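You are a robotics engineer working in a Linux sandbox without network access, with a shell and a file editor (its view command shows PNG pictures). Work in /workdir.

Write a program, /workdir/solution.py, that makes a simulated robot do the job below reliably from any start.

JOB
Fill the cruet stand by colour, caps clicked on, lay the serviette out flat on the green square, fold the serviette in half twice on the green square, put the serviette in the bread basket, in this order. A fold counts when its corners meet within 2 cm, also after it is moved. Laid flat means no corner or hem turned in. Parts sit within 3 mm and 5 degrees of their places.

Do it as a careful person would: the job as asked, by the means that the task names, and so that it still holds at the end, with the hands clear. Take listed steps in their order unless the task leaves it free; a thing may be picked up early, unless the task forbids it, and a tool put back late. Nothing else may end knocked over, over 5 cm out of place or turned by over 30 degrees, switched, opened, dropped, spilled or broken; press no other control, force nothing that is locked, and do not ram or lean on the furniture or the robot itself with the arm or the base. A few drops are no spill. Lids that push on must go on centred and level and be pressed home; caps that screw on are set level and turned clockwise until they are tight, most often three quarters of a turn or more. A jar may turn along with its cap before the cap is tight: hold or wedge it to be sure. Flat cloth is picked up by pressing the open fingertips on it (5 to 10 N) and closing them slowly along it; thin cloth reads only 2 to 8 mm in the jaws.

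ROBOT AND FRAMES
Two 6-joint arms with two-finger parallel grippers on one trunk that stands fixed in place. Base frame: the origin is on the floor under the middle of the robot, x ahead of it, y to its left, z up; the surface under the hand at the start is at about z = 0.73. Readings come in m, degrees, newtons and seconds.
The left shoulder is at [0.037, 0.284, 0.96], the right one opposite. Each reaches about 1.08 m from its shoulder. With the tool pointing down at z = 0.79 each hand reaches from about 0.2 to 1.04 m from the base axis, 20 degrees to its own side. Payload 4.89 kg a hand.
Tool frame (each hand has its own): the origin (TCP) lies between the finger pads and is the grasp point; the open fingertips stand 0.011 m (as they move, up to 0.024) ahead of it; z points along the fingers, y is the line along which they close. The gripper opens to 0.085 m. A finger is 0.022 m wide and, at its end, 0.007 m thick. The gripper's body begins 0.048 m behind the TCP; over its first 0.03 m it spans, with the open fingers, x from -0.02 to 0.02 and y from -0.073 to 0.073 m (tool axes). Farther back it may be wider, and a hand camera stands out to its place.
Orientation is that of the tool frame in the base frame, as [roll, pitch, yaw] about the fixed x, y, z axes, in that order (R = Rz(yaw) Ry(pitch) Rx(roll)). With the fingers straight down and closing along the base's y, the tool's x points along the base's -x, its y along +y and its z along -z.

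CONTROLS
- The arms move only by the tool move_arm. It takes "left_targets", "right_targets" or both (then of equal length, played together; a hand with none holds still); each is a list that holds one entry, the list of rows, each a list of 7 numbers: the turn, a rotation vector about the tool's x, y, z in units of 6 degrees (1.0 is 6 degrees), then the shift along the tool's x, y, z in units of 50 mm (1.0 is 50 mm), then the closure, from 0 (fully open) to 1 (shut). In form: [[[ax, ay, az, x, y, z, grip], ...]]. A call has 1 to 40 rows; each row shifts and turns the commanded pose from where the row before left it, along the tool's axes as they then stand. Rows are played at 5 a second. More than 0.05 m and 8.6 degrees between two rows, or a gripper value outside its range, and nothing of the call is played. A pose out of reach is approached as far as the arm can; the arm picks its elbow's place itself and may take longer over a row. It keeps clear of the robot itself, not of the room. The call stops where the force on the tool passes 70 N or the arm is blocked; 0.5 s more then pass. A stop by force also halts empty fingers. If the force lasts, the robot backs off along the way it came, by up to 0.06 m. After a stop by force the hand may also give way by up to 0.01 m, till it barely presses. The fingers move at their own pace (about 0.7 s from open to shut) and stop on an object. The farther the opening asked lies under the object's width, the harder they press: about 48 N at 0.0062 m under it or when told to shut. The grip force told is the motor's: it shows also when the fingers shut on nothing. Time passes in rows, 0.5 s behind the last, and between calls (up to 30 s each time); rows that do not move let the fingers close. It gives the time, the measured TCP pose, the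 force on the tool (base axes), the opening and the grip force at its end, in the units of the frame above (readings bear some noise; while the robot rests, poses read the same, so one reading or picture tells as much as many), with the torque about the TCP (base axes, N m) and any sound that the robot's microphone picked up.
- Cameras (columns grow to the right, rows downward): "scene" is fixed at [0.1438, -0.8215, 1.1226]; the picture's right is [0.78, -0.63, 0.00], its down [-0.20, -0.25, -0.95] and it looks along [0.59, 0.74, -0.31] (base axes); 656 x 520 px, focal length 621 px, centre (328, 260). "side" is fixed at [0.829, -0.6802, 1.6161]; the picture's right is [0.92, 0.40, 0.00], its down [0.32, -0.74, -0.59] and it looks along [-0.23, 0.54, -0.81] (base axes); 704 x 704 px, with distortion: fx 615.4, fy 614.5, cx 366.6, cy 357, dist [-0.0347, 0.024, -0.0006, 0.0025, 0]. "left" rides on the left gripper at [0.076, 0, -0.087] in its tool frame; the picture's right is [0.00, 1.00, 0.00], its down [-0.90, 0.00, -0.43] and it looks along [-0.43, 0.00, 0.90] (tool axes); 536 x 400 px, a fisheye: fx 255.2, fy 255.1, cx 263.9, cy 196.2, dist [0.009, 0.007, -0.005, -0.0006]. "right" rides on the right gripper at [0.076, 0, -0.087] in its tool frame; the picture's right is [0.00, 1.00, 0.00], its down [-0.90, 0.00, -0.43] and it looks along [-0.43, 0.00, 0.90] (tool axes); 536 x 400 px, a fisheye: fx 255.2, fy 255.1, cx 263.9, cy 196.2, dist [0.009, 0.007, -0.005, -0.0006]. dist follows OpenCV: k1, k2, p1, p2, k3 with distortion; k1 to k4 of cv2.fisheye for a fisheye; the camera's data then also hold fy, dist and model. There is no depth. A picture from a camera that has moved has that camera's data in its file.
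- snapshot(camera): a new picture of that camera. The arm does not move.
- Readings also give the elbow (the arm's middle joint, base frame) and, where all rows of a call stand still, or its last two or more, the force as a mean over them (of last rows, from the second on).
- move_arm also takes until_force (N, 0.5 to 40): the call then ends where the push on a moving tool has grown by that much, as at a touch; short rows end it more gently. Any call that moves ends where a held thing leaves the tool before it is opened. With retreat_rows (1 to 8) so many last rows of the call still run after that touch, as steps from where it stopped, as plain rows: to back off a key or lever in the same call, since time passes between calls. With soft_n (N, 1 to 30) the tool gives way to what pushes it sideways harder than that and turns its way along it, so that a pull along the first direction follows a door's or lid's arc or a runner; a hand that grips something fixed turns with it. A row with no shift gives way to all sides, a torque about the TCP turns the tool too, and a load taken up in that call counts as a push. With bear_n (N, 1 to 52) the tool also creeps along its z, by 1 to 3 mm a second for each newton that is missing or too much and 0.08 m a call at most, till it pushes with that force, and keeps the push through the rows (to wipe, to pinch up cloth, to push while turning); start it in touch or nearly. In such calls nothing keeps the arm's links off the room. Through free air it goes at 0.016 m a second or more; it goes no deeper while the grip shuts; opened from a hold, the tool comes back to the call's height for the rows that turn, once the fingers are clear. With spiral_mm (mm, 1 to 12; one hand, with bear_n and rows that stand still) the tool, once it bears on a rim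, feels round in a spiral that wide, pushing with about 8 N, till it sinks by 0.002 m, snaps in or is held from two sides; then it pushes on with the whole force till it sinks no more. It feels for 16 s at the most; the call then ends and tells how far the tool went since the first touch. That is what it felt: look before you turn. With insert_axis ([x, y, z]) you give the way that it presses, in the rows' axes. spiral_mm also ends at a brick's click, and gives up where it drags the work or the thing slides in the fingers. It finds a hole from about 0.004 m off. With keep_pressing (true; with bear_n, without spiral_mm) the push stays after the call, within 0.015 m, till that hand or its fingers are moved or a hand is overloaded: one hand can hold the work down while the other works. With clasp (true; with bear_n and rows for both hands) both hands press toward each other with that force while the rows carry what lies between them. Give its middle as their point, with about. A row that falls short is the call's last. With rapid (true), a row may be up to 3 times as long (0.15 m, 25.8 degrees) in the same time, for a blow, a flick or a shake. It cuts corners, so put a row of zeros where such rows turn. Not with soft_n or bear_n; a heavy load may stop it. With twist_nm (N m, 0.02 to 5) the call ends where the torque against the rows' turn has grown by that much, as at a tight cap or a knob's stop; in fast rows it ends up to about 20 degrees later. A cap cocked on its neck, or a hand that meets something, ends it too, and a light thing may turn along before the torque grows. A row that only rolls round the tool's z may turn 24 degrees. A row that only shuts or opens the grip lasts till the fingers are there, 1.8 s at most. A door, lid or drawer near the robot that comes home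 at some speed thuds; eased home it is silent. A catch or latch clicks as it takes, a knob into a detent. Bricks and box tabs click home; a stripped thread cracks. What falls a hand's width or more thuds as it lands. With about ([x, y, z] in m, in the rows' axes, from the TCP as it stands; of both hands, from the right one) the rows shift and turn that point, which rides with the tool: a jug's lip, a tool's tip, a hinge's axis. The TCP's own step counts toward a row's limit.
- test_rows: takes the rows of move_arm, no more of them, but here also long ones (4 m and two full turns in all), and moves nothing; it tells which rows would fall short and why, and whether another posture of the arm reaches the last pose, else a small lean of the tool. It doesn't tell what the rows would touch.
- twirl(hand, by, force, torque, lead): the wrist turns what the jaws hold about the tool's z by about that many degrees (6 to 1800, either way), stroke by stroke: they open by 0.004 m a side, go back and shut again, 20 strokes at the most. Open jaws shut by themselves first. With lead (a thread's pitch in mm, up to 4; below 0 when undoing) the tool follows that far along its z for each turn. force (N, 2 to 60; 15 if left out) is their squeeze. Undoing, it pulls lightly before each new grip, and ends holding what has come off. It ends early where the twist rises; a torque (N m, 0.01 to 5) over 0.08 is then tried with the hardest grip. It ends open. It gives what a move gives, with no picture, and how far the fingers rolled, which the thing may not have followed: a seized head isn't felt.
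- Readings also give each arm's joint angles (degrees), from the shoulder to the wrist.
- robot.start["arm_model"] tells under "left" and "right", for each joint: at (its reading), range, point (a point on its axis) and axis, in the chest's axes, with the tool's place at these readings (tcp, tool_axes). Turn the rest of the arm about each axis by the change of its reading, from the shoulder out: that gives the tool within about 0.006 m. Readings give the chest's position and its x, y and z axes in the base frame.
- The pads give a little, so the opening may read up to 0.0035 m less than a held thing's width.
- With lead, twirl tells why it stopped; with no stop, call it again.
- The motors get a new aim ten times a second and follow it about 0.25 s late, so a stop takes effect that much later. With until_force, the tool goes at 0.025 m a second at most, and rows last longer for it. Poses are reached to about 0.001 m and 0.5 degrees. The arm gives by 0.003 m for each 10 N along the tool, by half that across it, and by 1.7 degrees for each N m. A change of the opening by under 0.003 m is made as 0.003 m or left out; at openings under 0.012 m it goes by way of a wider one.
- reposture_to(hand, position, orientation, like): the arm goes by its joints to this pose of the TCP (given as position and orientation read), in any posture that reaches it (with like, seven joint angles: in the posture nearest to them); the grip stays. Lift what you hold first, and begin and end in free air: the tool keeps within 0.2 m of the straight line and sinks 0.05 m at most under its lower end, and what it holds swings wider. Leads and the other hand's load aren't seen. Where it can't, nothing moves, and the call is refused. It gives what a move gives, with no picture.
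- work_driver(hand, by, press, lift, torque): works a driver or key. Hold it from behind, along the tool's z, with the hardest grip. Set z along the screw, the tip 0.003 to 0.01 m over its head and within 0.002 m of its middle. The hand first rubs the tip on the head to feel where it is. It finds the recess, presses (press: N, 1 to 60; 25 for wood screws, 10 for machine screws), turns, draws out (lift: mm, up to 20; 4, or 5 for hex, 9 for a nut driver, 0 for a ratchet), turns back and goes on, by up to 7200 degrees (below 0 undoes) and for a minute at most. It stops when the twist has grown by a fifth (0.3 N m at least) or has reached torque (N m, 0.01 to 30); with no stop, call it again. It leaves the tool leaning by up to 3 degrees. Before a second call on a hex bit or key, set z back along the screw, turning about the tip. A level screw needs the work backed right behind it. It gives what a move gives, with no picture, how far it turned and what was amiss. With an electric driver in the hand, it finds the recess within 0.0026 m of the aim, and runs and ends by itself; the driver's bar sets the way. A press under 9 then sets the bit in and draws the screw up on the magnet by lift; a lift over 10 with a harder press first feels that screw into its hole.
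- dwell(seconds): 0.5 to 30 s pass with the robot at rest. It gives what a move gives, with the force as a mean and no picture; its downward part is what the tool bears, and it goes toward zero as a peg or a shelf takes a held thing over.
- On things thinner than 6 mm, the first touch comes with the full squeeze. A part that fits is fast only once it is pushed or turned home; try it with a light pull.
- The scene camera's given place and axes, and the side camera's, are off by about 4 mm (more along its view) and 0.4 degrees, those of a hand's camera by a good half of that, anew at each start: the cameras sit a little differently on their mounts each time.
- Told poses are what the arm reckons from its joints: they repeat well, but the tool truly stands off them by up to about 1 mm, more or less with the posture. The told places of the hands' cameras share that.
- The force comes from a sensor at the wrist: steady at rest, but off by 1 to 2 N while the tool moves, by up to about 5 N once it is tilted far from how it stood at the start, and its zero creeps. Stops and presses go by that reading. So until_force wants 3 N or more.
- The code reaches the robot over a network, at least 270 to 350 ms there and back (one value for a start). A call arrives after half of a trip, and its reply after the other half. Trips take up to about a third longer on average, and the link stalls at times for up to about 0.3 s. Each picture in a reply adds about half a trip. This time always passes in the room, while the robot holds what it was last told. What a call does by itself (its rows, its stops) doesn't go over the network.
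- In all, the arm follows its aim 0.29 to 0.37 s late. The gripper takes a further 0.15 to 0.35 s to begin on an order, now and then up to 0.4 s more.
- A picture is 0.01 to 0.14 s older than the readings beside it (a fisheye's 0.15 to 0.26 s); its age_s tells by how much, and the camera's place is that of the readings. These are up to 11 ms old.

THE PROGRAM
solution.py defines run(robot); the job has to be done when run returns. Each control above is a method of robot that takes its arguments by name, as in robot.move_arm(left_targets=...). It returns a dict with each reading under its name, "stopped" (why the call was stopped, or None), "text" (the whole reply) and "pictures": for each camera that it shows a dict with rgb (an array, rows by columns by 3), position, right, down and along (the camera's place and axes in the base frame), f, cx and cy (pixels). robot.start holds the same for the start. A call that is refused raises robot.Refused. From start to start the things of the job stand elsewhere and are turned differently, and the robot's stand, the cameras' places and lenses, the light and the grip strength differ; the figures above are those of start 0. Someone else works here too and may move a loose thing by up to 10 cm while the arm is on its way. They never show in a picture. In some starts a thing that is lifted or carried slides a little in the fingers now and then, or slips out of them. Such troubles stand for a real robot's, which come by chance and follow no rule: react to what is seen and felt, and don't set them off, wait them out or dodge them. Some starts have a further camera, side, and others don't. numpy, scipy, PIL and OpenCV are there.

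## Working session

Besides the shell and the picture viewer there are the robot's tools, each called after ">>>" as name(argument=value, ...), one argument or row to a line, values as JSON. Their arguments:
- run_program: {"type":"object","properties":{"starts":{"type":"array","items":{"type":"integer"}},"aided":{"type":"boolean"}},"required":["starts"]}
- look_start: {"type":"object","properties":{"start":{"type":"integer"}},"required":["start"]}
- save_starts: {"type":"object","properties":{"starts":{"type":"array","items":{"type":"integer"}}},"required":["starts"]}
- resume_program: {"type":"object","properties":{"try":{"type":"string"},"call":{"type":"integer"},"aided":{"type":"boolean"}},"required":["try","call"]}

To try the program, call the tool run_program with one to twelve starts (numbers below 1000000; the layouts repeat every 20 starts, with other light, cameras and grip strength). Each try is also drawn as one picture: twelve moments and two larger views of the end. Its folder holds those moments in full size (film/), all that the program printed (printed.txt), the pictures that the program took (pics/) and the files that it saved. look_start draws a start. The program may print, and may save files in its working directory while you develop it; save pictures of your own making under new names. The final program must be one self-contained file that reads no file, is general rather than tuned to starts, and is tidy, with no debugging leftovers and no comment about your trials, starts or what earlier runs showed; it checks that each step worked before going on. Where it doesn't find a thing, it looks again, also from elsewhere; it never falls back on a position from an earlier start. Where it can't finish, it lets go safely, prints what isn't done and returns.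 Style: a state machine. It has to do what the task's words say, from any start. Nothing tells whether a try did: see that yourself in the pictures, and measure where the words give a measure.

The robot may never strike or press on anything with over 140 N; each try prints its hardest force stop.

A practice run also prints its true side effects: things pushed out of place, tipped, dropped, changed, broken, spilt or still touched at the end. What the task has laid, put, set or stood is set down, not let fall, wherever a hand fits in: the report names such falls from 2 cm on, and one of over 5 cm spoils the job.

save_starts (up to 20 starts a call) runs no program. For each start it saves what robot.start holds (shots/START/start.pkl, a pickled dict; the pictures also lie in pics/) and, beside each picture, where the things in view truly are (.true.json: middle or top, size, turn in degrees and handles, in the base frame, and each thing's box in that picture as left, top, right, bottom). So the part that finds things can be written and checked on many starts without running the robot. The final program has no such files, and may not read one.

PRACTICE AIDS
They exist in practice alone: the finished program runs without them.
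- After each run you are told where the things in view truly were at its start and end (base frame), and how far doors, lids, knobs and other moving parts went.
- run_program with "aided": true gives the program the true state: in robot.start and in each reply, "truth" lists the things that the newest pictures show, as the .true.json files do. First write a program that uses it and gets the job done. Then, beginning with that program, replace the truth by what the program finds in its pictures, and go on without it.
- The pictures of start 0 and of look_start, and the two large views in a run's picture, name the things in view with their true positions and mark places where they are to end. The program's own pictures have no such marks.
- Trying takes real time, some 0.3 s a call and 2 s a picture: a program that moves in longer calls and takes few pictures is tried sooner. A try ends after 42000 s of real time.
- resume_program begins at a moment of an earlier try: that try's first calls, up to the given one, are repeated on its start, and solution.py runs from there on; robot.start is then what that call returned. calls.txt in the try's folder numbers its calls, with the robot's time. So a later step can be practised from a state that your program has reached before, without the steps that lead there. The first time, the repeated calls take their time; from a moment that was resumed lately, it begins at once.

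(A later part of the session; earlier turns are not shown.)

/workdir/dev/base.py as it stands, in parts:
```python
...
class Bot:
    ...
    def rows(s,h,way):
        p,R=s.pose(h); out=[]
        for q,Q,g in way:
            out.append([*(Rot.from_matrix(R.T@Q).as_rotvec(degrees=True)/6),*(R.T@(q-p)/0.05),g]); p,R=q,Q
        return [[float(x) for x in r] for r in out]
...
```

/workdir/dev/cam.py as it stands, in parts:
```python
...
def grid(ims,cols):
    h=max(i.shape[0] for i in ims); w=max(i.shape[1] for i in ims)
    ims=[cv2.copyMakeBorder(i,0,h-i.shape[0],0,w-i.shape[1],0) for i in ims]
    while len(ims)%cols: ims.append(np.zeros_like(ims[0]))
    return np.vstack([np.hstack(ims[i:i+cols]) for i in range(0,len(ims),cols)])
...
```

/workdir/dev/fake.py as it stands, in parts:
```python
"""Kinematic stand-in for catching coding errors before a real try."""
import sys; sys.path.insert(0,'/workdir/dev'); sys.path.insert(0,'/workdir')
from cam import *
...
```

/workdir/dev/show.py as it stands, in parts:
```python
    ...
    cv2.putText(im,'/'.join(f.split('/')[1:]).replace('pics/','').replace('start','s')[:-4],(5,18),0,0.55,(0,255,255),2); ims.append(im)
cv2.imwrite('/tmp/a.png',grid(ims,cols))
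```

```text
#32 t984 c105.8 mv   L[0.6952, 0.1001, 1.0773] F[-0.2, -1.1, -0.3] w0.0848 R[0.5512, -0.2609, 1.0013] F[-0.3, 0.4, -0.5] w0.0848
#33 t986 c105.8 snapshot {'camera': 'left'} 
LOOK r3 area 0.0800 0.9 0.754 [[0.484, 0.236, 0.731], [0.509, -0.051, 0.739], [0.782, -0.002, 0.731], [0.742, 0.245, 0.731]]
tuck [0.003 0.001 0.011 0.006] sides [0.288 0.277 0.25  0.258]

start 8: the program ran to its end; ended at 115 s after 36 calls; force stops 0; side effects: none; picture: runs/004_start8/film.png
truly, at the start (base frame, m): cruet stand middle [0.601, -0.344, 0.742], turned -89.0 degrees; oil cruet middle [0.52, -0.473, 0.78], turned -5.0 degrees; vinegar cruet middle [0.448, -0.131, 0.78], turned -106.0 degrees; salt cruet middle [0.507, -0.303, 0.757], turned -130.0 degrees; pepper cruet middle [0.511, -0.383, 0.757], turned -70.0 degrees; oil cap middle [0.446, -0.274, 0.739], turned -153.0 degrees; vinegar cap middle [0.456, -0.394, 0.739], turned 27.0 degrees; salt cap middle [0.45, -0.468, 0.739], turned 65.0 degrees; pepper cap middle [0.462, -0.213, 0.739], turned 8.0 degrees; serviette middle [0.583, -0.019, 0.747], its own corners [[0.57, 0.045, 0.731], [0.509, -0.019, 0.731], [0.59, -0.156, 0.731], [0.668, 0.002, 0.731]], 30% lying open; green square top [0.6, 0.3, 0.73], turned -90.0 degrees; basket top [0.753, -0.37, 0.734], turned -90.0 degrees; bread basket middle [0.753, -0.37, 0.75], turned -90.0 degrees
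truly, at the end (base frame, m): cruet stand middle [0.601, -0.344, 0.742], turned -89.0 degrees; oil cruet middle [0.52, -0.473, 0.78], turned -5.0 degrees; vinegar cruet middle [0.448, -0.131, 0.78], turned -106.0 degrees; salt cruet middle [0.507, -0.303, 0.757], turned -130.0 degrees; pepper cruet middle [0.511, -0.383, 0.757], turned -70.0 degrees; oil cap middle [0.446, -0.274, 0.739], turned -153.0 degrees; vinegar cap middle [0.456, -0.394, 0.739], turned 27.0 degrees; salt cap middle [0.45, -0.468, 0.739], turned 65.0 degrees; pepper cap middle [0.462, -0.213, 0.739], turned 8.0 degrees; serviette middle [0.531, 0.25, 0.736], its own corners [[0.631, 0.386, 0.731], [0.476, 0.258, 0.733], [0.402, 0.11, 0.738], [0.683, 0.145, 0.731]], 70% lying open; green square top [0.6, 0.3, 0.73], turned -90.0 degrees; basket top [0.753, -0.37, 0.734], turned -90.0 degrees; bread basket middle [0.753, -0.37, 0.75], turned -90.0 degrees
 0.7556] F[-2.3, 0.3, 9.6] w0.0017 R[0.4436, 0.1475, 0.7546] F[0.9, 0.2, 6.5] w0.0021
#22 t736 c72.3 mv   L[0.519, 0.3352, 0.783] F[-0.1, -0.3, -0.6] w0.0017 R[0.4428, 0.147, 0.7822] F[-0.4, -0.4, -0.5] w0.0021
PINCH {'left': 0.0017, 'right': 0.0021}
#23 t779 c76.2 mv   L[0.8007, 0.3227, 1.1159] F[-1.4, -0.1, 0.8] w0.0017 R[0.7984, 0.1124, 1.1162] F[-1.3, 0.5, -1.0] w0.0021
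#24 t802 c78.2 mv {'until_force': 3.5} stopped in row 5 (right hand): touch L[0.8003, 0.3349, 1.1156] F[-0.8, -2.6, 1.1] w0.0017 R[0.7979, 0.1003, 1.1167] F[-1.3, 2.7, -1.4] w0.0021
#25 t807 c78.2 snapshot {'camera': 'scene'} 
STRETCH N 0.211 L 0.227 [[0.83, 0.345, 0.887], [0.759, 0.28, 1.017], [0.797, 0.098, 1.073], [0.781, 0.158, 0.863]]
#26 t862 c83.3 mv   L[0.45, 0.3316, 0.7612] F[-0.3, -0.8, 1.0] w0.0017 R[0.4507, 0.1068, 0.7603] F[-0.2, 0.9, 0.0] w0.0021
#27 t882 c85.3 mv   L[0.4496, 0.3323, 0.7613] F[-0.3, -0.4, 0.9] w0.0304 R[0.4507, 0.1068, 0.7603] F[0.0, 0.4, -0.2] w0.03
#28 t897 c89.1 mv   L[0.6448, 0.2203, 1.0749] F[0.1, -0.1, -0.8] w0.0853 R[0.5506, -0.1398, 0.9997] F[-0.1, -0.1, 0.0] w0.0853
#29 t900 c89.1 snapshot {'camera': 'left'} 
LOOK r2 area 0.0632 0.71 0.765 [[0.628, 0.388, 0.731], [0.475, 0.263, 0.733], [0.42, 0.095, 0.731], [0.69, 0.16, 0.731]]
tuck [0.024 0.056 0.005 0.003] sides [0.198 0.177 0.278 0.236]
left corner [0.68875003 0.16225   ] spot [0.675 0.183] yaw -167 lean [0. 0.]
right corner [0.42324999 0.09925   ] spot [0.444 0.125] yaw 13 lean [0. 0.]
#30 t916 c95.6 mv   L[0.6752, 0.1835, 0.7597] F[0.0, 0.2, 0.1] w0.0315 R[0.4439, 0.1252, 0.7582] F[0.2, -0.1, 0.4] w0.0323
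#31 t997 c104.0 mv {'bear_n': 7}  L[0.6759, 0.1836, 0.7548] F[-1.7, 0.4, 6.8] w0.0 R[0.4444, 0.1256, 0.755] F[1.5, -0.4, 6.4] w0.0017
#32 t1016 c105.5 mv   L[0.6754, 0.1837, 0.7814] F[0.1, -0.5, -0.3] w0.0 R[0.444, 0.1255, 0.7813] F[-0.3, -0.4, -0.1] w0.0017
PINCH {'left': 0.0, 'right': 0.0017}
#33 t1028 c106.8 mv   L[0.6751, 0.1843, 0.7574] F[0.1, -0.2, 0.0] w0.0 R[0.4439, 0.1253, 0.7575] F[0.0, -0.5, 0.7] w0.0017
#34 t1046 c108.9 mv   L[0.6749, 0.1843, 0.7573] F[0.1, -0.4, 0.4] w0.03 R[0.4438, 0.1253, 0.7575] F[-0.1, -0.6, 0.7] w0.0304
#35 t1076 c114.6 mv   L[0.6156, 0.2545, 1.0739] F[0.0, 0.4, -0.9] w0.0848 R[0.5507, -0.1054, 0.9988] F[-0.3, -0.5, -0.4] w0.0853
#36 t1080 c114.6 snapshot {'camera': 'left'} 
LOOK r3 area 0.0624 0.7 0.763 [[0.631, 0.386, 0.731], [0.476, 0.258, 0.733], [0.402, 0.11, 0.738], [0.683, 0.145, 0.731]]
tuck [0.019 0.055 0.001 0.002] sides [0.201 0.165 0.283 0.247]

start 9: the program ran to its end; ended at 133 s after 39 calls; force stops 0; side effects: none; picture: runs/004_start9/film.png
truly, at the start (base frame, m): cruet stand middle [0.641, -0.484, 0.742], turned -86.0 degrees; oil cruet middle [0.525, -0.561, 0.78], turned 3.0 degrees; vinegar cruet middle [0.475, -0.366, 0.78], turned -98.0 degrees; salt cruet middle [0.538, -0.411, 0.757], turned -69.0 degrees; pepper cruet middle [0.519, -0.501, 0.757], turned 1.0 degrees; oil cap middle [0.471, -0.434, 0.739], turned 88.0 degrees; vinegar cap middle [0.454, -0.482, 0.739], turned 148.0 degrees; salt cap middle [0.443, -0.551, 0.739], turned 54.0 degrees; pepper cap middle [0.503, -0.189, 0.739], turned 16.0 degrees; serviette middle [0.629, -0.142, 0.746], its own corners [[0.628, -0.069, 0.731], [0.547, -0.125, 0.731], [0.613, -0.278, 0.731], [0.719, -0.163, 0.731]],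 35% lying open; green square top [0.65, 0.2, 0.73], turned -90.0 degrees; basket top [0.803, -0.47, 0.734], turned -90.0 degrees
truly, at the end (base frame, m): cruet stand middle [0.641, -0.484, 0.742], turned -86.0 degrees; oil cruet middle [0.525, -0.561, 0.78], turned 3.0 degrees; vinegar cruet middle [0.475, -0.366, 0.78], turned -98.0 degrees; salt cruet middle [0.538, -0.411, 0.757], turned -69.0 degrees; pepper cruet middle [0.519, -0.501, 0.757], turned 1.0 degrees; oil cap middle [0.471, -0.434, 0.739], turned 88.0 degrees; vinegar cap middle [0.454, -0.482, 0.739], turned 148.0 degrees; salt cap middle [0.443, -0.551, 0.739], turned 54.0 degrees; pepper cap middle [0.503, -0.189, 0.739], turned 16.0 degrees; serviette middle [0.602, 0.197, 0.733], its own corners [[0.731, 0.358, 0.731], [0.479, 0.295, 0.751], [0.487, 0.044, 0.731], [0.732, 0.093, 0.731]], 85% lying open; green square top [0.65, 0.2, 0.73], turned -90.0 degrees; basket top [0.803, -0.47, 0.734], turned -90.0 degrees
d): touch L[0.4103, 0.3219, 1.117] F[0.6, -2.2, 0.3] w0.0015 R[0.411, 0.0373, 1.1165] F[0.4, 2.1, 0.9] w0.0013
#25 t850 c80.7 snapshot {'camera': 'scene'} 
STRETCH F 0.266 L 0.26 [[0.409, 0.328, 1.081], [0.4, 0.31, 0.86], [0.409, 0.043, 0.83], [0.422, 0.066, 1.081]]
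#26 t902 c86.5 mv   L[0.7697, 0.3206, 0.7601] F[0.5, -0.8, 4.1] w0.0015 R[0.769, 0.0408, 0.7597] F[0.1, 0.7, 0.4] w0.0013
#27 t928 c89.4 mv   L[0.7696, 0.3207, 0.7596] F[0.3, -0.1, 0.7] w0.0295 R[0.7683, 0.0408, 0.7601] F[-0.2, 0.1, 1.0] w0.0305
#28 t946 c93.2 mv   L[0.7045, 0.1801, 1.0727] F[0.5, 0.6, -0.1] w0.0848 R[0.5504, -0.1799, 0.9992] F[0.4, 0.3, 0.9] w0.0853
#29 t949 c93.2 snapshot {'camera': 'left'} 
LOOK r2 area 0.0799 0.91 0.755 [[0.762, 0.328, 0.731], [0.528, 0.299, 0.749], [0.506, 0.031, 0.731], [0.76, 0.075, 0.731]]
tuck [0.005 0.003 0.003 0.03 ] sides [0.236 0.269 0.258 0.253]
left corner [0.52824998 0.30225   ] spot [0.551 0.292] yaw -94 lean [0. 0.]
right corner [0.50875002 0.03225   ] spot [0.533 0.044] yaw 86 lean [0. 0.]
#30 t963 c97.8 mv   L[0.5499, 0.2923, 0.76] F[0.2, -0.1, 0.3] w0.032 R[0.5325, 0.0444, 0.7583] F[0.2, 0.2, 0.9] w0.032
#31 t1141 c114.9 mv {'bear_n': 7}  L[0.5502, 0.2922, 0.7557] F[0.7, -0.1, 1.8] w0.002 R[0.5326, 0.0444, 0.7554] F[0.0, -1.3, 9.3] w0.002
#32 t1163 c116.3 mv   L[0.5499, 0.2921, 0.7831] F[0.6, -0.2, -0.3] w0.002 R[0.5326, 0.0444, 0.7817] F[0.3, 0.3, 0.0] w0.002
PINCH {'left': 0.002, 'right': 0.002}
#33 t1210 c120.0 mv   L[0.8499, 0.3061, 1.1167] F[0.5, -0.4, -0.2] w0.002 R[0.8478, 0.0485, 1.1176] F[0.3, -0.4, 1.0] w0.002
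#34 t1230 c121.7 mv {'until_force': 3.5} stopped in row 4 (right hand): touch L[0.85, 0.3129, 1.1164] F[0.6, -1.8, 0.5] w0.002 R[0.8472, 0.0412, 1.1166] F[0.1, 1.8, 0.8] w0.002
#35 t1236 c121.7 snapshot {'camera': 'scene'} 
STRETCH N 0.247 L 0.228 [[0.875, 0.335, 0.862], [0.85, 0.298, 1.111], [0.844, 0.046, 1.078], [0.837, 0.073, 0.874]]
#36 t1302 c126.7 mv   L[0.5, 0.3086, 0.7604] F[0.9, 0.0, 0.8] w0.002 R[0.5002, 0.0499, 0.7614] F[0.3, -0.1, 1.0] w0.002
#37 t1324 c128.7 mv   L[0.5, 0.3085, 0.7605] F[1.0, -0.3, 0.7] w0.03 R[0.5004, 0.0499, 0.7615] F[-0.1, 0.1, 1.0] w0.03
#38 t1347 c132.5 mv   L[0.6954, 0.1794, 1.0735] F[0.3, -0.1, 0.1] w0.0853 R[0.5507, -0.1795, 0.9993] F[0.7, 0.2, 0.3] w0.0853
#39 t1350 c132.5 snapshot {'camera': 'left'} 
LOOK r3 area 0.0754 0.85 0.756 [[0.731, 0.358, 0.731], [0.479, 0.295, 0.751], [0.487, 0.044, 0.731], [0.732, 0.093, 0.731]]
tuck [0.003 0.004 0.003 0.02 ] sides [0.26  0.251 0.25  0.265]

start 10: the program ran to its end; ended at 95 s after 33 calls; force stops 0; side effects: none; picture: runs/004_start10/film.png
truly, at the start (base frame, m): cruet stand middle [0.702, -0.417, 0.742], turned -90.0 degrees; oil cruet middle [0.612, -0.517, 0.78], turned 85.0 degrees; vinegar cruet middle [0.557, -0.21, 0.78], turned -101.0 degrees; salt cruet middle [0.605, -0.306, 0.757], turned -139.0 degrees; pepper cruet middle [0.634, -0.41, 0.757], turned -93.0 degrees; oil cap middle [0.575, -0.392, 0.739], turned 124.0 degrees; vinegar cap middle [0.567, -0.454, 0.739], turned -59.0 degrees; salt cap middle [0.493, -0.504, 0.739], turned -33.0 degrees; pepper cap middle [0.518, -0.327, 0.739], turned -32.0 degrees; serviette middle [0.666, -0.072, 0.746], its own corners [[0.638, 0.02, 0.731], [0.585, -0.064, 0.733], [0.69, -0.204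, 0.731], [0.784, -0.048, 0.731]], 35% lying open; green square top [0.7, 0.25, 0.73], turned -90.0 degrees; basket top [0.852, -0.431, 0.734], turned -90.0 degrees; bread basket middle [0.852, -0.431, 0.75], turned -90.0 degrees
truly, at the end (base frame, m): cruet stand middle [0.702, -0.417, 0.742], turned -90.0 degrees; oil cruet middle [0.612, -0.517, 0.78], turned 85.0 degrees; vinegar cruet middle [0.557, -0.21, 0.78], turned -101.0 degrees; salt cruet middle [0.605, -0.306, 0.757], turned -139.0 degrees; pepper cruet middle [0.634, -0.41, 0.757], turned -93.0 degrees; oil cap middle [0.575, -0.392, 0.739], turned 124.0 degrees; vinegar cap middle [0.567, -0.454, 0.739], turned -59.0 degrees; salt cap middle [0.493, -0.504, 0.739], turned -33.0 degrees; pepper cap middle [0.518, -0.327, 0.739], turned -32.0 degrees; serviette middle [0.67, 0.187, 0.734], its own corners [[0.817, 0.211, 0.74], [0.572, 0.26, 0.731], [0.514, 0.08, 0.731], [0.803, 0.057, 0.731]], 69% lying open; green square top [0.7, 0.25, 0.73], turned -90.0 degrees; basket top [0.852, -0.431, 0.734], turned -90.0 degrees
era': 'left'} 
LOOK r1 area 0.0595 0.67 0.762 [[0.811, 0.213, 0.744], [0.57, 0.261, 0.731], [0.514, 0.08, 0.731], [0.797, 0.056, 0.731]]
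tuck [0.008 0.029 0.001 0.002] sides [0.246 0.189 0.284 0.158]
left corner [0.79925001 0.05525   ] spot [0.786 0.069] yaw -95 lean [0. 0.]
right corner [0.51424998 0.07925   ] spot [0.532 0.087] yaw -95 lean [0. 0.]
#20 t530 c55.9 mv   L[0.7865, 0.0691, 0.759] F[0.1, 0.2, 0.5] w0.0183 R[0.5324, 0.0873, 0.7585] F[-0.4, -0.2, 0.2] w0.0175
#21 t575 c59.9 mv {'bear_n': 7}  L[0.7868, 0.0683, 0.7554] F[-1.3, 0.5, 7.6] w0.0 R[0.5329, 0.0874, 0.7548] F[-0.5, -1.0, 6.7] w0.0
#22 t590 c61.2 mv   L[0.7861, 0.0688, 0.7814] F[0.6, 0.0, 0.2] w0.0 R[0.5327, 0.0871, 0.7818] F[0.2, 0.4, -0.5] w0.0
PINCH {'left': 0.0, 'right': 0.0}
#23 t598 c62.4 mv   L[0.7866, 0.0684, 0.7581] F[0.0, -0.4, 0.5] w0.0 R[0.5323, 0.0863, 0.7578] F[0.0, 0.2, 0.5] w0.0
#24 t615 c64.4 mv   L[0.7865, 0.0686, 0.7578] F[0.1, -1.0, 0.0] w0.03 R[0.5324, 0.0863, 0.7578] F[-0.3, 0.1, -0.5] w0.03
#25 t632 c69.4 mv   L[0.733, 0.1669, 1.0741] F[0.9, -0.2, 0.9] w0.085 R[0.5506, -0.1946, 1.0008] F[-0.1, -0.1, -0.1] w0.085
#26 t636 c69.4 snapshot {'camera': 'left'} 
LOOK r2 area 0.0599 0.68 0.762 [[0.812, 0.214, 0.743], [0.57, 0.261, 0.731], [0.507, 0.08, 0.731], [0.8, 0.057, 0.731]]
tuck [0.008 0.03  0.004 0.002] sides [0.247 0.192 0.294 0.157]
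left corner [0.80193359 0.05563806] spot [0.785 0.068] yaw -94 lean [0. 0.]
right corner [0.51093358 0.07813806] spot [0.53  0.084] yaw -94 lean [0. 0.]
#27 t655 c75.1 mv   L[0.7855, 0.0676, 0.7591] F[0.8, -0.4, 0.5] w0.0183 R[0.5305, 0.0842, 0.7595] F[-0.2, -0.2, 0.5] w0.0179
#28 t747 c83.7 mv {'bear_n': 7}  L[0.7865, 0.068, 0.7552] F[-0.8, 0.5, 5.8] w0.0 R[0.5315, 0.0846, 0.755] F[-1.6, -0.1, 7.4] w0.0
#29 t764 c85.0 mv   L[0.7861, 0.0682, 0.7816] F[1.0, 0.0, 0.8] w0.0 R[0.5305, 0.0845, 0.7814] F[-0.3, -0.1, -0.9] w0.0
PINCH {'left': 0.0, 'right': 0.0}
#30 t771 c86.3 mv   L[0.7864, 0.0677, 0.7581] F[-0.3, -0.1, 1.4] w0.0 R[0.5305, 0.0848, 0.7575] F[-0.2, 0.0, 0.2] w0.0
#31 t789 c88.6 mv   L[0.7864, 0.0679, 0.7577] F[-0.1, -0.1, 0.8] w0.03 R[0.5307, 0.0847, 0.7579] F[-0.1, -0.1, -0.4] w0.03
#32 t810 c93.8 mv   L[0.7335, 0.1674, 1.074] F[0.6, -0.6, 0.2] w0.085 R[0.55, -0.1939, 1.0001] F[-0.5, 0.0, -0.7] w0.085
#33 t813 c93.8 snapshot {'camera': 'left'} 
LOOK r3 area 0.0605 0.69 0.761 [[0.817, 0.211, 0.74], [0.572, 0.26, 0.731], [0.514, 0.08, 0.731], [0.803, 0.057, 0.731]]
tuck [0.009 0.028 0.002 0.002] sides [0.25  0.189 0.29  0.155]

start 11: the program ran to its end; ended at 86 s after 33 calls; force stops 0; side effects: none; picture: runs/004_start11/film.png
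truly, at the start (base frame, m): cruet stand middle [0.643, -0.407, 0.742], turned -87.0 degrees; oil cruet middle [0.552, -0.534, 0.78], turned -95.0 degrees; vinegar cruet middle [0.521, -0.27, 0.78], turned -99.0 degrees; salt cruet middle [0.553, -0.371, 0.757], turned -70.0 degrees; pepper cruet middle [0.557, -0.461, 0.757], turned -64.0 degrees; oil cap middle [0.466, -0.241, 0.739], turned 70.0 degrees; vinegar cap middle [0.446, -0.474, 0.739], turned 153.0 degrees; salt cap middle [0.489, -0.529, 0.739], turned 94.0 degrees; pepper cap middle [0.471, -0.13, 0.739], turned -13.0 degrees; serviette middle [0.633, -0.05, 0.747], its own corners [[0.621, 0.008, 0.731], [0.556, -0.048, 0.731], [0.635, -0.19, 0.731], [0.741, -0.042, 0.731]], 31% lying open; green square top [0.65, 0.25, 0.73], turned -90.0 degrees; basket top [0.803, -0.42, 0.734], turned -90.0 degrees; bread basket middle [0.803, -0.42, 0.75], turned -90.0 degrees
truly, at the end (base frame, m): cruet stand middle [0.643, -0.407, 0.742], turned -87.0 degrees; oil cruet middle [0.552, -0.534, 0.78], turned -95.0 degrees; vinegar cruet middle [0.521, -0.27, 0.78], turned -99.0 degrees; salt cruet middle [0.553, -0.371, 0.757], turned -70.0 degrees; pepper cruet middle [0.557, -0.461, 0.757], turned -64.0 degrees; oil cap middle [0.466, -0.241, 0.739], turned 70.0 degrees; vinegar cap middle [0.446, -0.474, 0.739], turned 153.0 degrees; salt cap middle [0.489, -0.529, 0.739], turned 94.0 degrees; pepper cap middle [0.471, -0.13, 0.739], turned -13.0 degrees; serviette middle [0.72, 0.119, 0.735], its own corners [[0.782, 0.299, 0.733], [0.565, 0.152, 0.731], [0.669, -0.043, 0.731], [0.722, 0.039, 0.731]], 60% lying open; green square top [0.65, 0.25, 0.73], turned -90.0 degrees; basket top [0.803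, -0.42, 0.734], turned -90.0 degrees; bread basket middle [0.803, -0.42, 0.75], turned -90.0 degrees; teal t-shirt middle [1.032, -0.029, 0.752], its own corners (two of the hem, then the upper outer ends) [[1.074, -0.048, 0.731], [1.039, -0.014, 0.752], [1.116, -0.095, 0.733], [1.064, 0.046, 0.731]], the middle of its top edge [0.932, -0.106, 0.734], 24% lying open
0510 0.59 0.758 [[0.784, 0.3, 0.731], [0.555, 0.168, 0.734], [0.658, -0.021, 0.731], [0.724, 0.038, 0.731]]
tuck [0.005 0.002 0.003 0.07 ] sides [0.264 0.215 0.089 0.269]
left corner [0.55675 0.16925] spot [0.578 0.156] yaw 29 lean [0. 0.]
right corner [ 0.66025001 -0.01975   ] spot [0.675 0.006] yaw 29 lean [0. 0.]
#20 t618 c55.9 mv   L[0.578, 0.154, 0.7592] F[0.1, -0.4, 0.2] w0.0304 R[0.6741, 0.0052, 0.759] F[0.6, 0.2, 0.2] w0.0304
#21 t720 c63.8 mv {'bear_n': 7}  L[0.5776, 0.1539, 0.7543] F[0.6, 0.4, 6.6] w0.0 R[0.6751, 0.0063, 0.7562] F[-1.5, 1.9, 7.8] w0.0021
#22 t737 c65.1 mv   L[0.577, 0.1541, 0.7808] F[-0.1, 0.0, -0.1] w0.0 R[0.6745, 0.0055, 0.7826] F[0.2, 0.4, 0.0] w0.0021
PINCH {'left': 0.0, 'right': 0.0021}
#23 t747 c66.2 mv   L[0.5769, 0.1548, 0.7576] F[-0.1, -0.4, 0.5] w0.0 R[0.6744, 0.0052, 0.7589] F[0.1, -0.2, 0.4] w0.0021
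#24 t767 c68.5 mv   L[0.5771, 0.155, 0.7576] F[0.0, 0.0, 0.2] w0.0299 R[0.6745, 0.0052, 0.7588] F[0.0, 0.1, 0.3] w0.0299
#25 t778 c71.6 mv   L[0.7672, 0.1335, 1.0742] F[-0.3, 0.3, 0.2] w0.0853 R[0.5491, -0.2274, 0.9993] F[0.1, 0.0, -0.3] w0.0853
#26 t781 c71.6 snapshot {'camera': 'left'} 
LOOK r2 area 0.0511 0.59 0.761 [[0.787, 0.298, 0.731], [0.558, 0.151, 0.734], [0.675, -0.041, 0.731], [0.722, 0.039, 0.731]]
tuck [0.003 0.002 0.003 0.076] sides [0.272 0.225 0.093 0.267]
left corner [0.56003177 0.15207168] spot [0.583 0.139] yaw 32 lean [0. 0.]
right corner [ 0.67703176 -0.03842832] spot [ 0.685 -0.013] yaw 32 lean [0. 0.]
#27 t792 c75.0 mv   L[0.5817, 0.139, 0.7582] F[0.1, 0.0, 0.4] w0.0296 R[0.6857, -0.0117, 0.7631] F[1.3, 1.7, 9.9] w0.0307
#28 t825 c78.5 mv {'bear_n': 7}  L[0.5821, 0.1387, 0.7546] F[-0.3, 0.5, 6.9] w0.0021 R[0.6837, -0.013, 0.7557] F[-0.3, -0.3, 6.1] w0.0
#29 t837 c79.8 mv   L[0.5817, 0.1387, 0.7819] F[-0.1, 0.3, -0.2] w0.0016 R[0.6837, -0.0133, 0.782] F[0.4, -0.1, 0.2] w0.0
PINCH {'left': 0.0016, 'right': 0.0}
#30 t849 c80.9 mv   L[0.5817, 0.1387, 0.7579] F[0.1, -0.4, 0.5] w0.0016 R[0.6834, -0.0129, 0.7585] F[0.3, -0.4, 0.2] w0.0
#31 t868 c82.8 mv   L[0.5818, 0.1387, 0.7582] F[0.3, -0.2, 0.2] w0.0296 R[0.6837, -0.0132, 0.7585] F[0.9, -0.4, 0.3] w0.0299
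#32 t882 c85.9 mv   L[0.7703, 0.126, 1.075] F[-0.4, 0.1, 0.0] w0.0853 R[0.5493, -0.2352, 0.9992] F[0.5, 0.0, -0.2] w0.0853
#33 t885 c85.9 snapshot {'camera': 'left'} 
LOOK r3 area 0.0513 0.6 0.758 [[0.782, 0.299, 0.733], [0.565, 0.152, 0.731], [0.669, -0.043, 0.731], [0.722, 0.039, 0.731]]
tuck [0.004 0.001 0.003 0.074] sides [0.262 0.221 0.098 0.267]
```

```bash
cd /workdir; ls runs runs/004_start0
```

```text
runs:
002_start0
003_start0
003_start18
003_start2
003_start4
003_start6
004_start0
004_start1
004_start10
004_start11
004_start2
004_start3
004_start4
004_start5
004_start6
004_start7
004_start8
004_start9

runs/004_start0:
calls.txt
film
film.png
look_01_heap.png
look_02_r0.png
look_03_r1.png
look_04_r2.png
look_05_r3.png
pics
printed.txt
solution.py
```

```bash
cd /workdir; cat > dev/looks.py <<'E'
import sys; sys.path.insert(0,'/workdir/dev')
from cam import *
run=sys.argv[1]; sc=float(sys.argv[2]); pat=sys.argv[3]; ss=sys.argv[4:]; rows=[]
for s in ss:
    ims=[cv2.resize(cv2.imread(f),None,fx=sc,fy=sc,interpolation=cv2.INTER_AREA) for f in sorted(glob.glob(f'runs/{run}_start{s}/look_{pat}.png'))]
    if ims: cv2.putText(ims[0],s,(5,22),0,0.8,(255,255,0),2); rows.append(grid(ims,len(ims)))
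cv2.imwrite('/tmp/a.png',grid(rows,1))
E
python3 dev/looks.py 004 0.8 '0[2-5]*' 0 1 2 3 4 5; cp /tmp/a.png /tmp/b.png; python3 dev/looks.py 004 0.8 '0[2-5]*' 6 7 8 9 10 11; for s in 0 1 2 3 4 5 6 7 8 9 10 11; do echo "$s $(grep -h VARIANT runs/004_start$s/printed.txt | cut -c9-55) $(grep -h -E '^PINCH|^STRETCH' runs/004_start$s/printed.txt | sed "s/PINCH//; s/'left': //; s/'right': //; s/ L .*//" | tr '\n' ' ')"; done
```

```text
0 {'drag': 'low', 'mode': 'perp', 'w': 0.024, 'f2  {0.0089}  {0.0008, 0.0019} STRETCH N 0.175  {0.0016, 0.0}  {0.0016, 0.0} 
1 {'drag': 'high', 'mode': 'perp', 'w': 0.024, 'f  {0.002}  {0.002, 0.002} STRETCH F 0.18  {0.0, 0.0}  {0.0, 0.0} 
2 {'drag': 'low', 'mode': 'par', 'w': 0.024, 'f2'  {0.0023}  {0.002, 0.0}  {0.002, 0.0}  {0.0, 0.0004} 
3 {'drag': 'high', 'mode': 'par', 'w': 0.024, 'f2  {0.0024}  {0.0015, 0.0015} STRETCH N 0.173  {0.0, 0.0}  {0.0013, 0.0} 
4 {'drag': 'low', 'mode': 'diag', 'w': 0.024, 'f2  {0.0023}  {0.0023, 0.0}  {0.0015, 0.0015} STRETCH F 0.168  {0.0, 0.0019} 
5 {'drag': 'high', 'mode': 'diag', 'w': 0.024, 'f  {0.0019}  {0.0019, 0.0019} STRETCH F 0.145  {0.0, 0.0016}  {0.0016, 0.0016} STRETCH N 0.215 
6 {'drag': 'low', 'mode': 'perp', 'w': 0.018, 'f2  {0.002}  {0.0024, 0.002} STRETCH N 0.147  {0.0, 0.0}  {0.0, 0.0} 
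7 {'drag': 'high', 'mode': 'perp', 'w': 0.018, 'f  {0.0076}  {0.0016, 0.0016} STRETCH F 0.137  {0.0004, 0.0}  {0.0, 0.0} 
8 {'drag': 'low', 'mode': 'perp', 'w': 0.032, 'f2  {0.0021}  {0.0013, 0.0017} STRETCH N 0.157  {0.0017, 0.0021} STRETCH N 0.211  {0.0, 0.0017} 
9 {'drag': 'high', 'mode': 'perp', 'w': 0.032, 'f  {0.0015}  {0.0015, 0.002} STRETCH N 0.155  {0.0015, 0.0013} STRETCH F 0.266  {0.002, 0.002} STRETCH N 0.247 
10 {'drag': 'low', 'mode': 'par', 'w': 0.018, 'f2'  {0.002}  {0.002, 0.0016} STRETCH N 0.177  {0.0, 0.0}  {0.0, 0.0} 
11 {'drag': 'high', 'mode': 'par', 'w': 0.032, 'f2  {0.0021}  {0.0021, 0.0021} STRETCH F 0.247  {0.0, 0.0021}  {0.0016, 0.0} 
```

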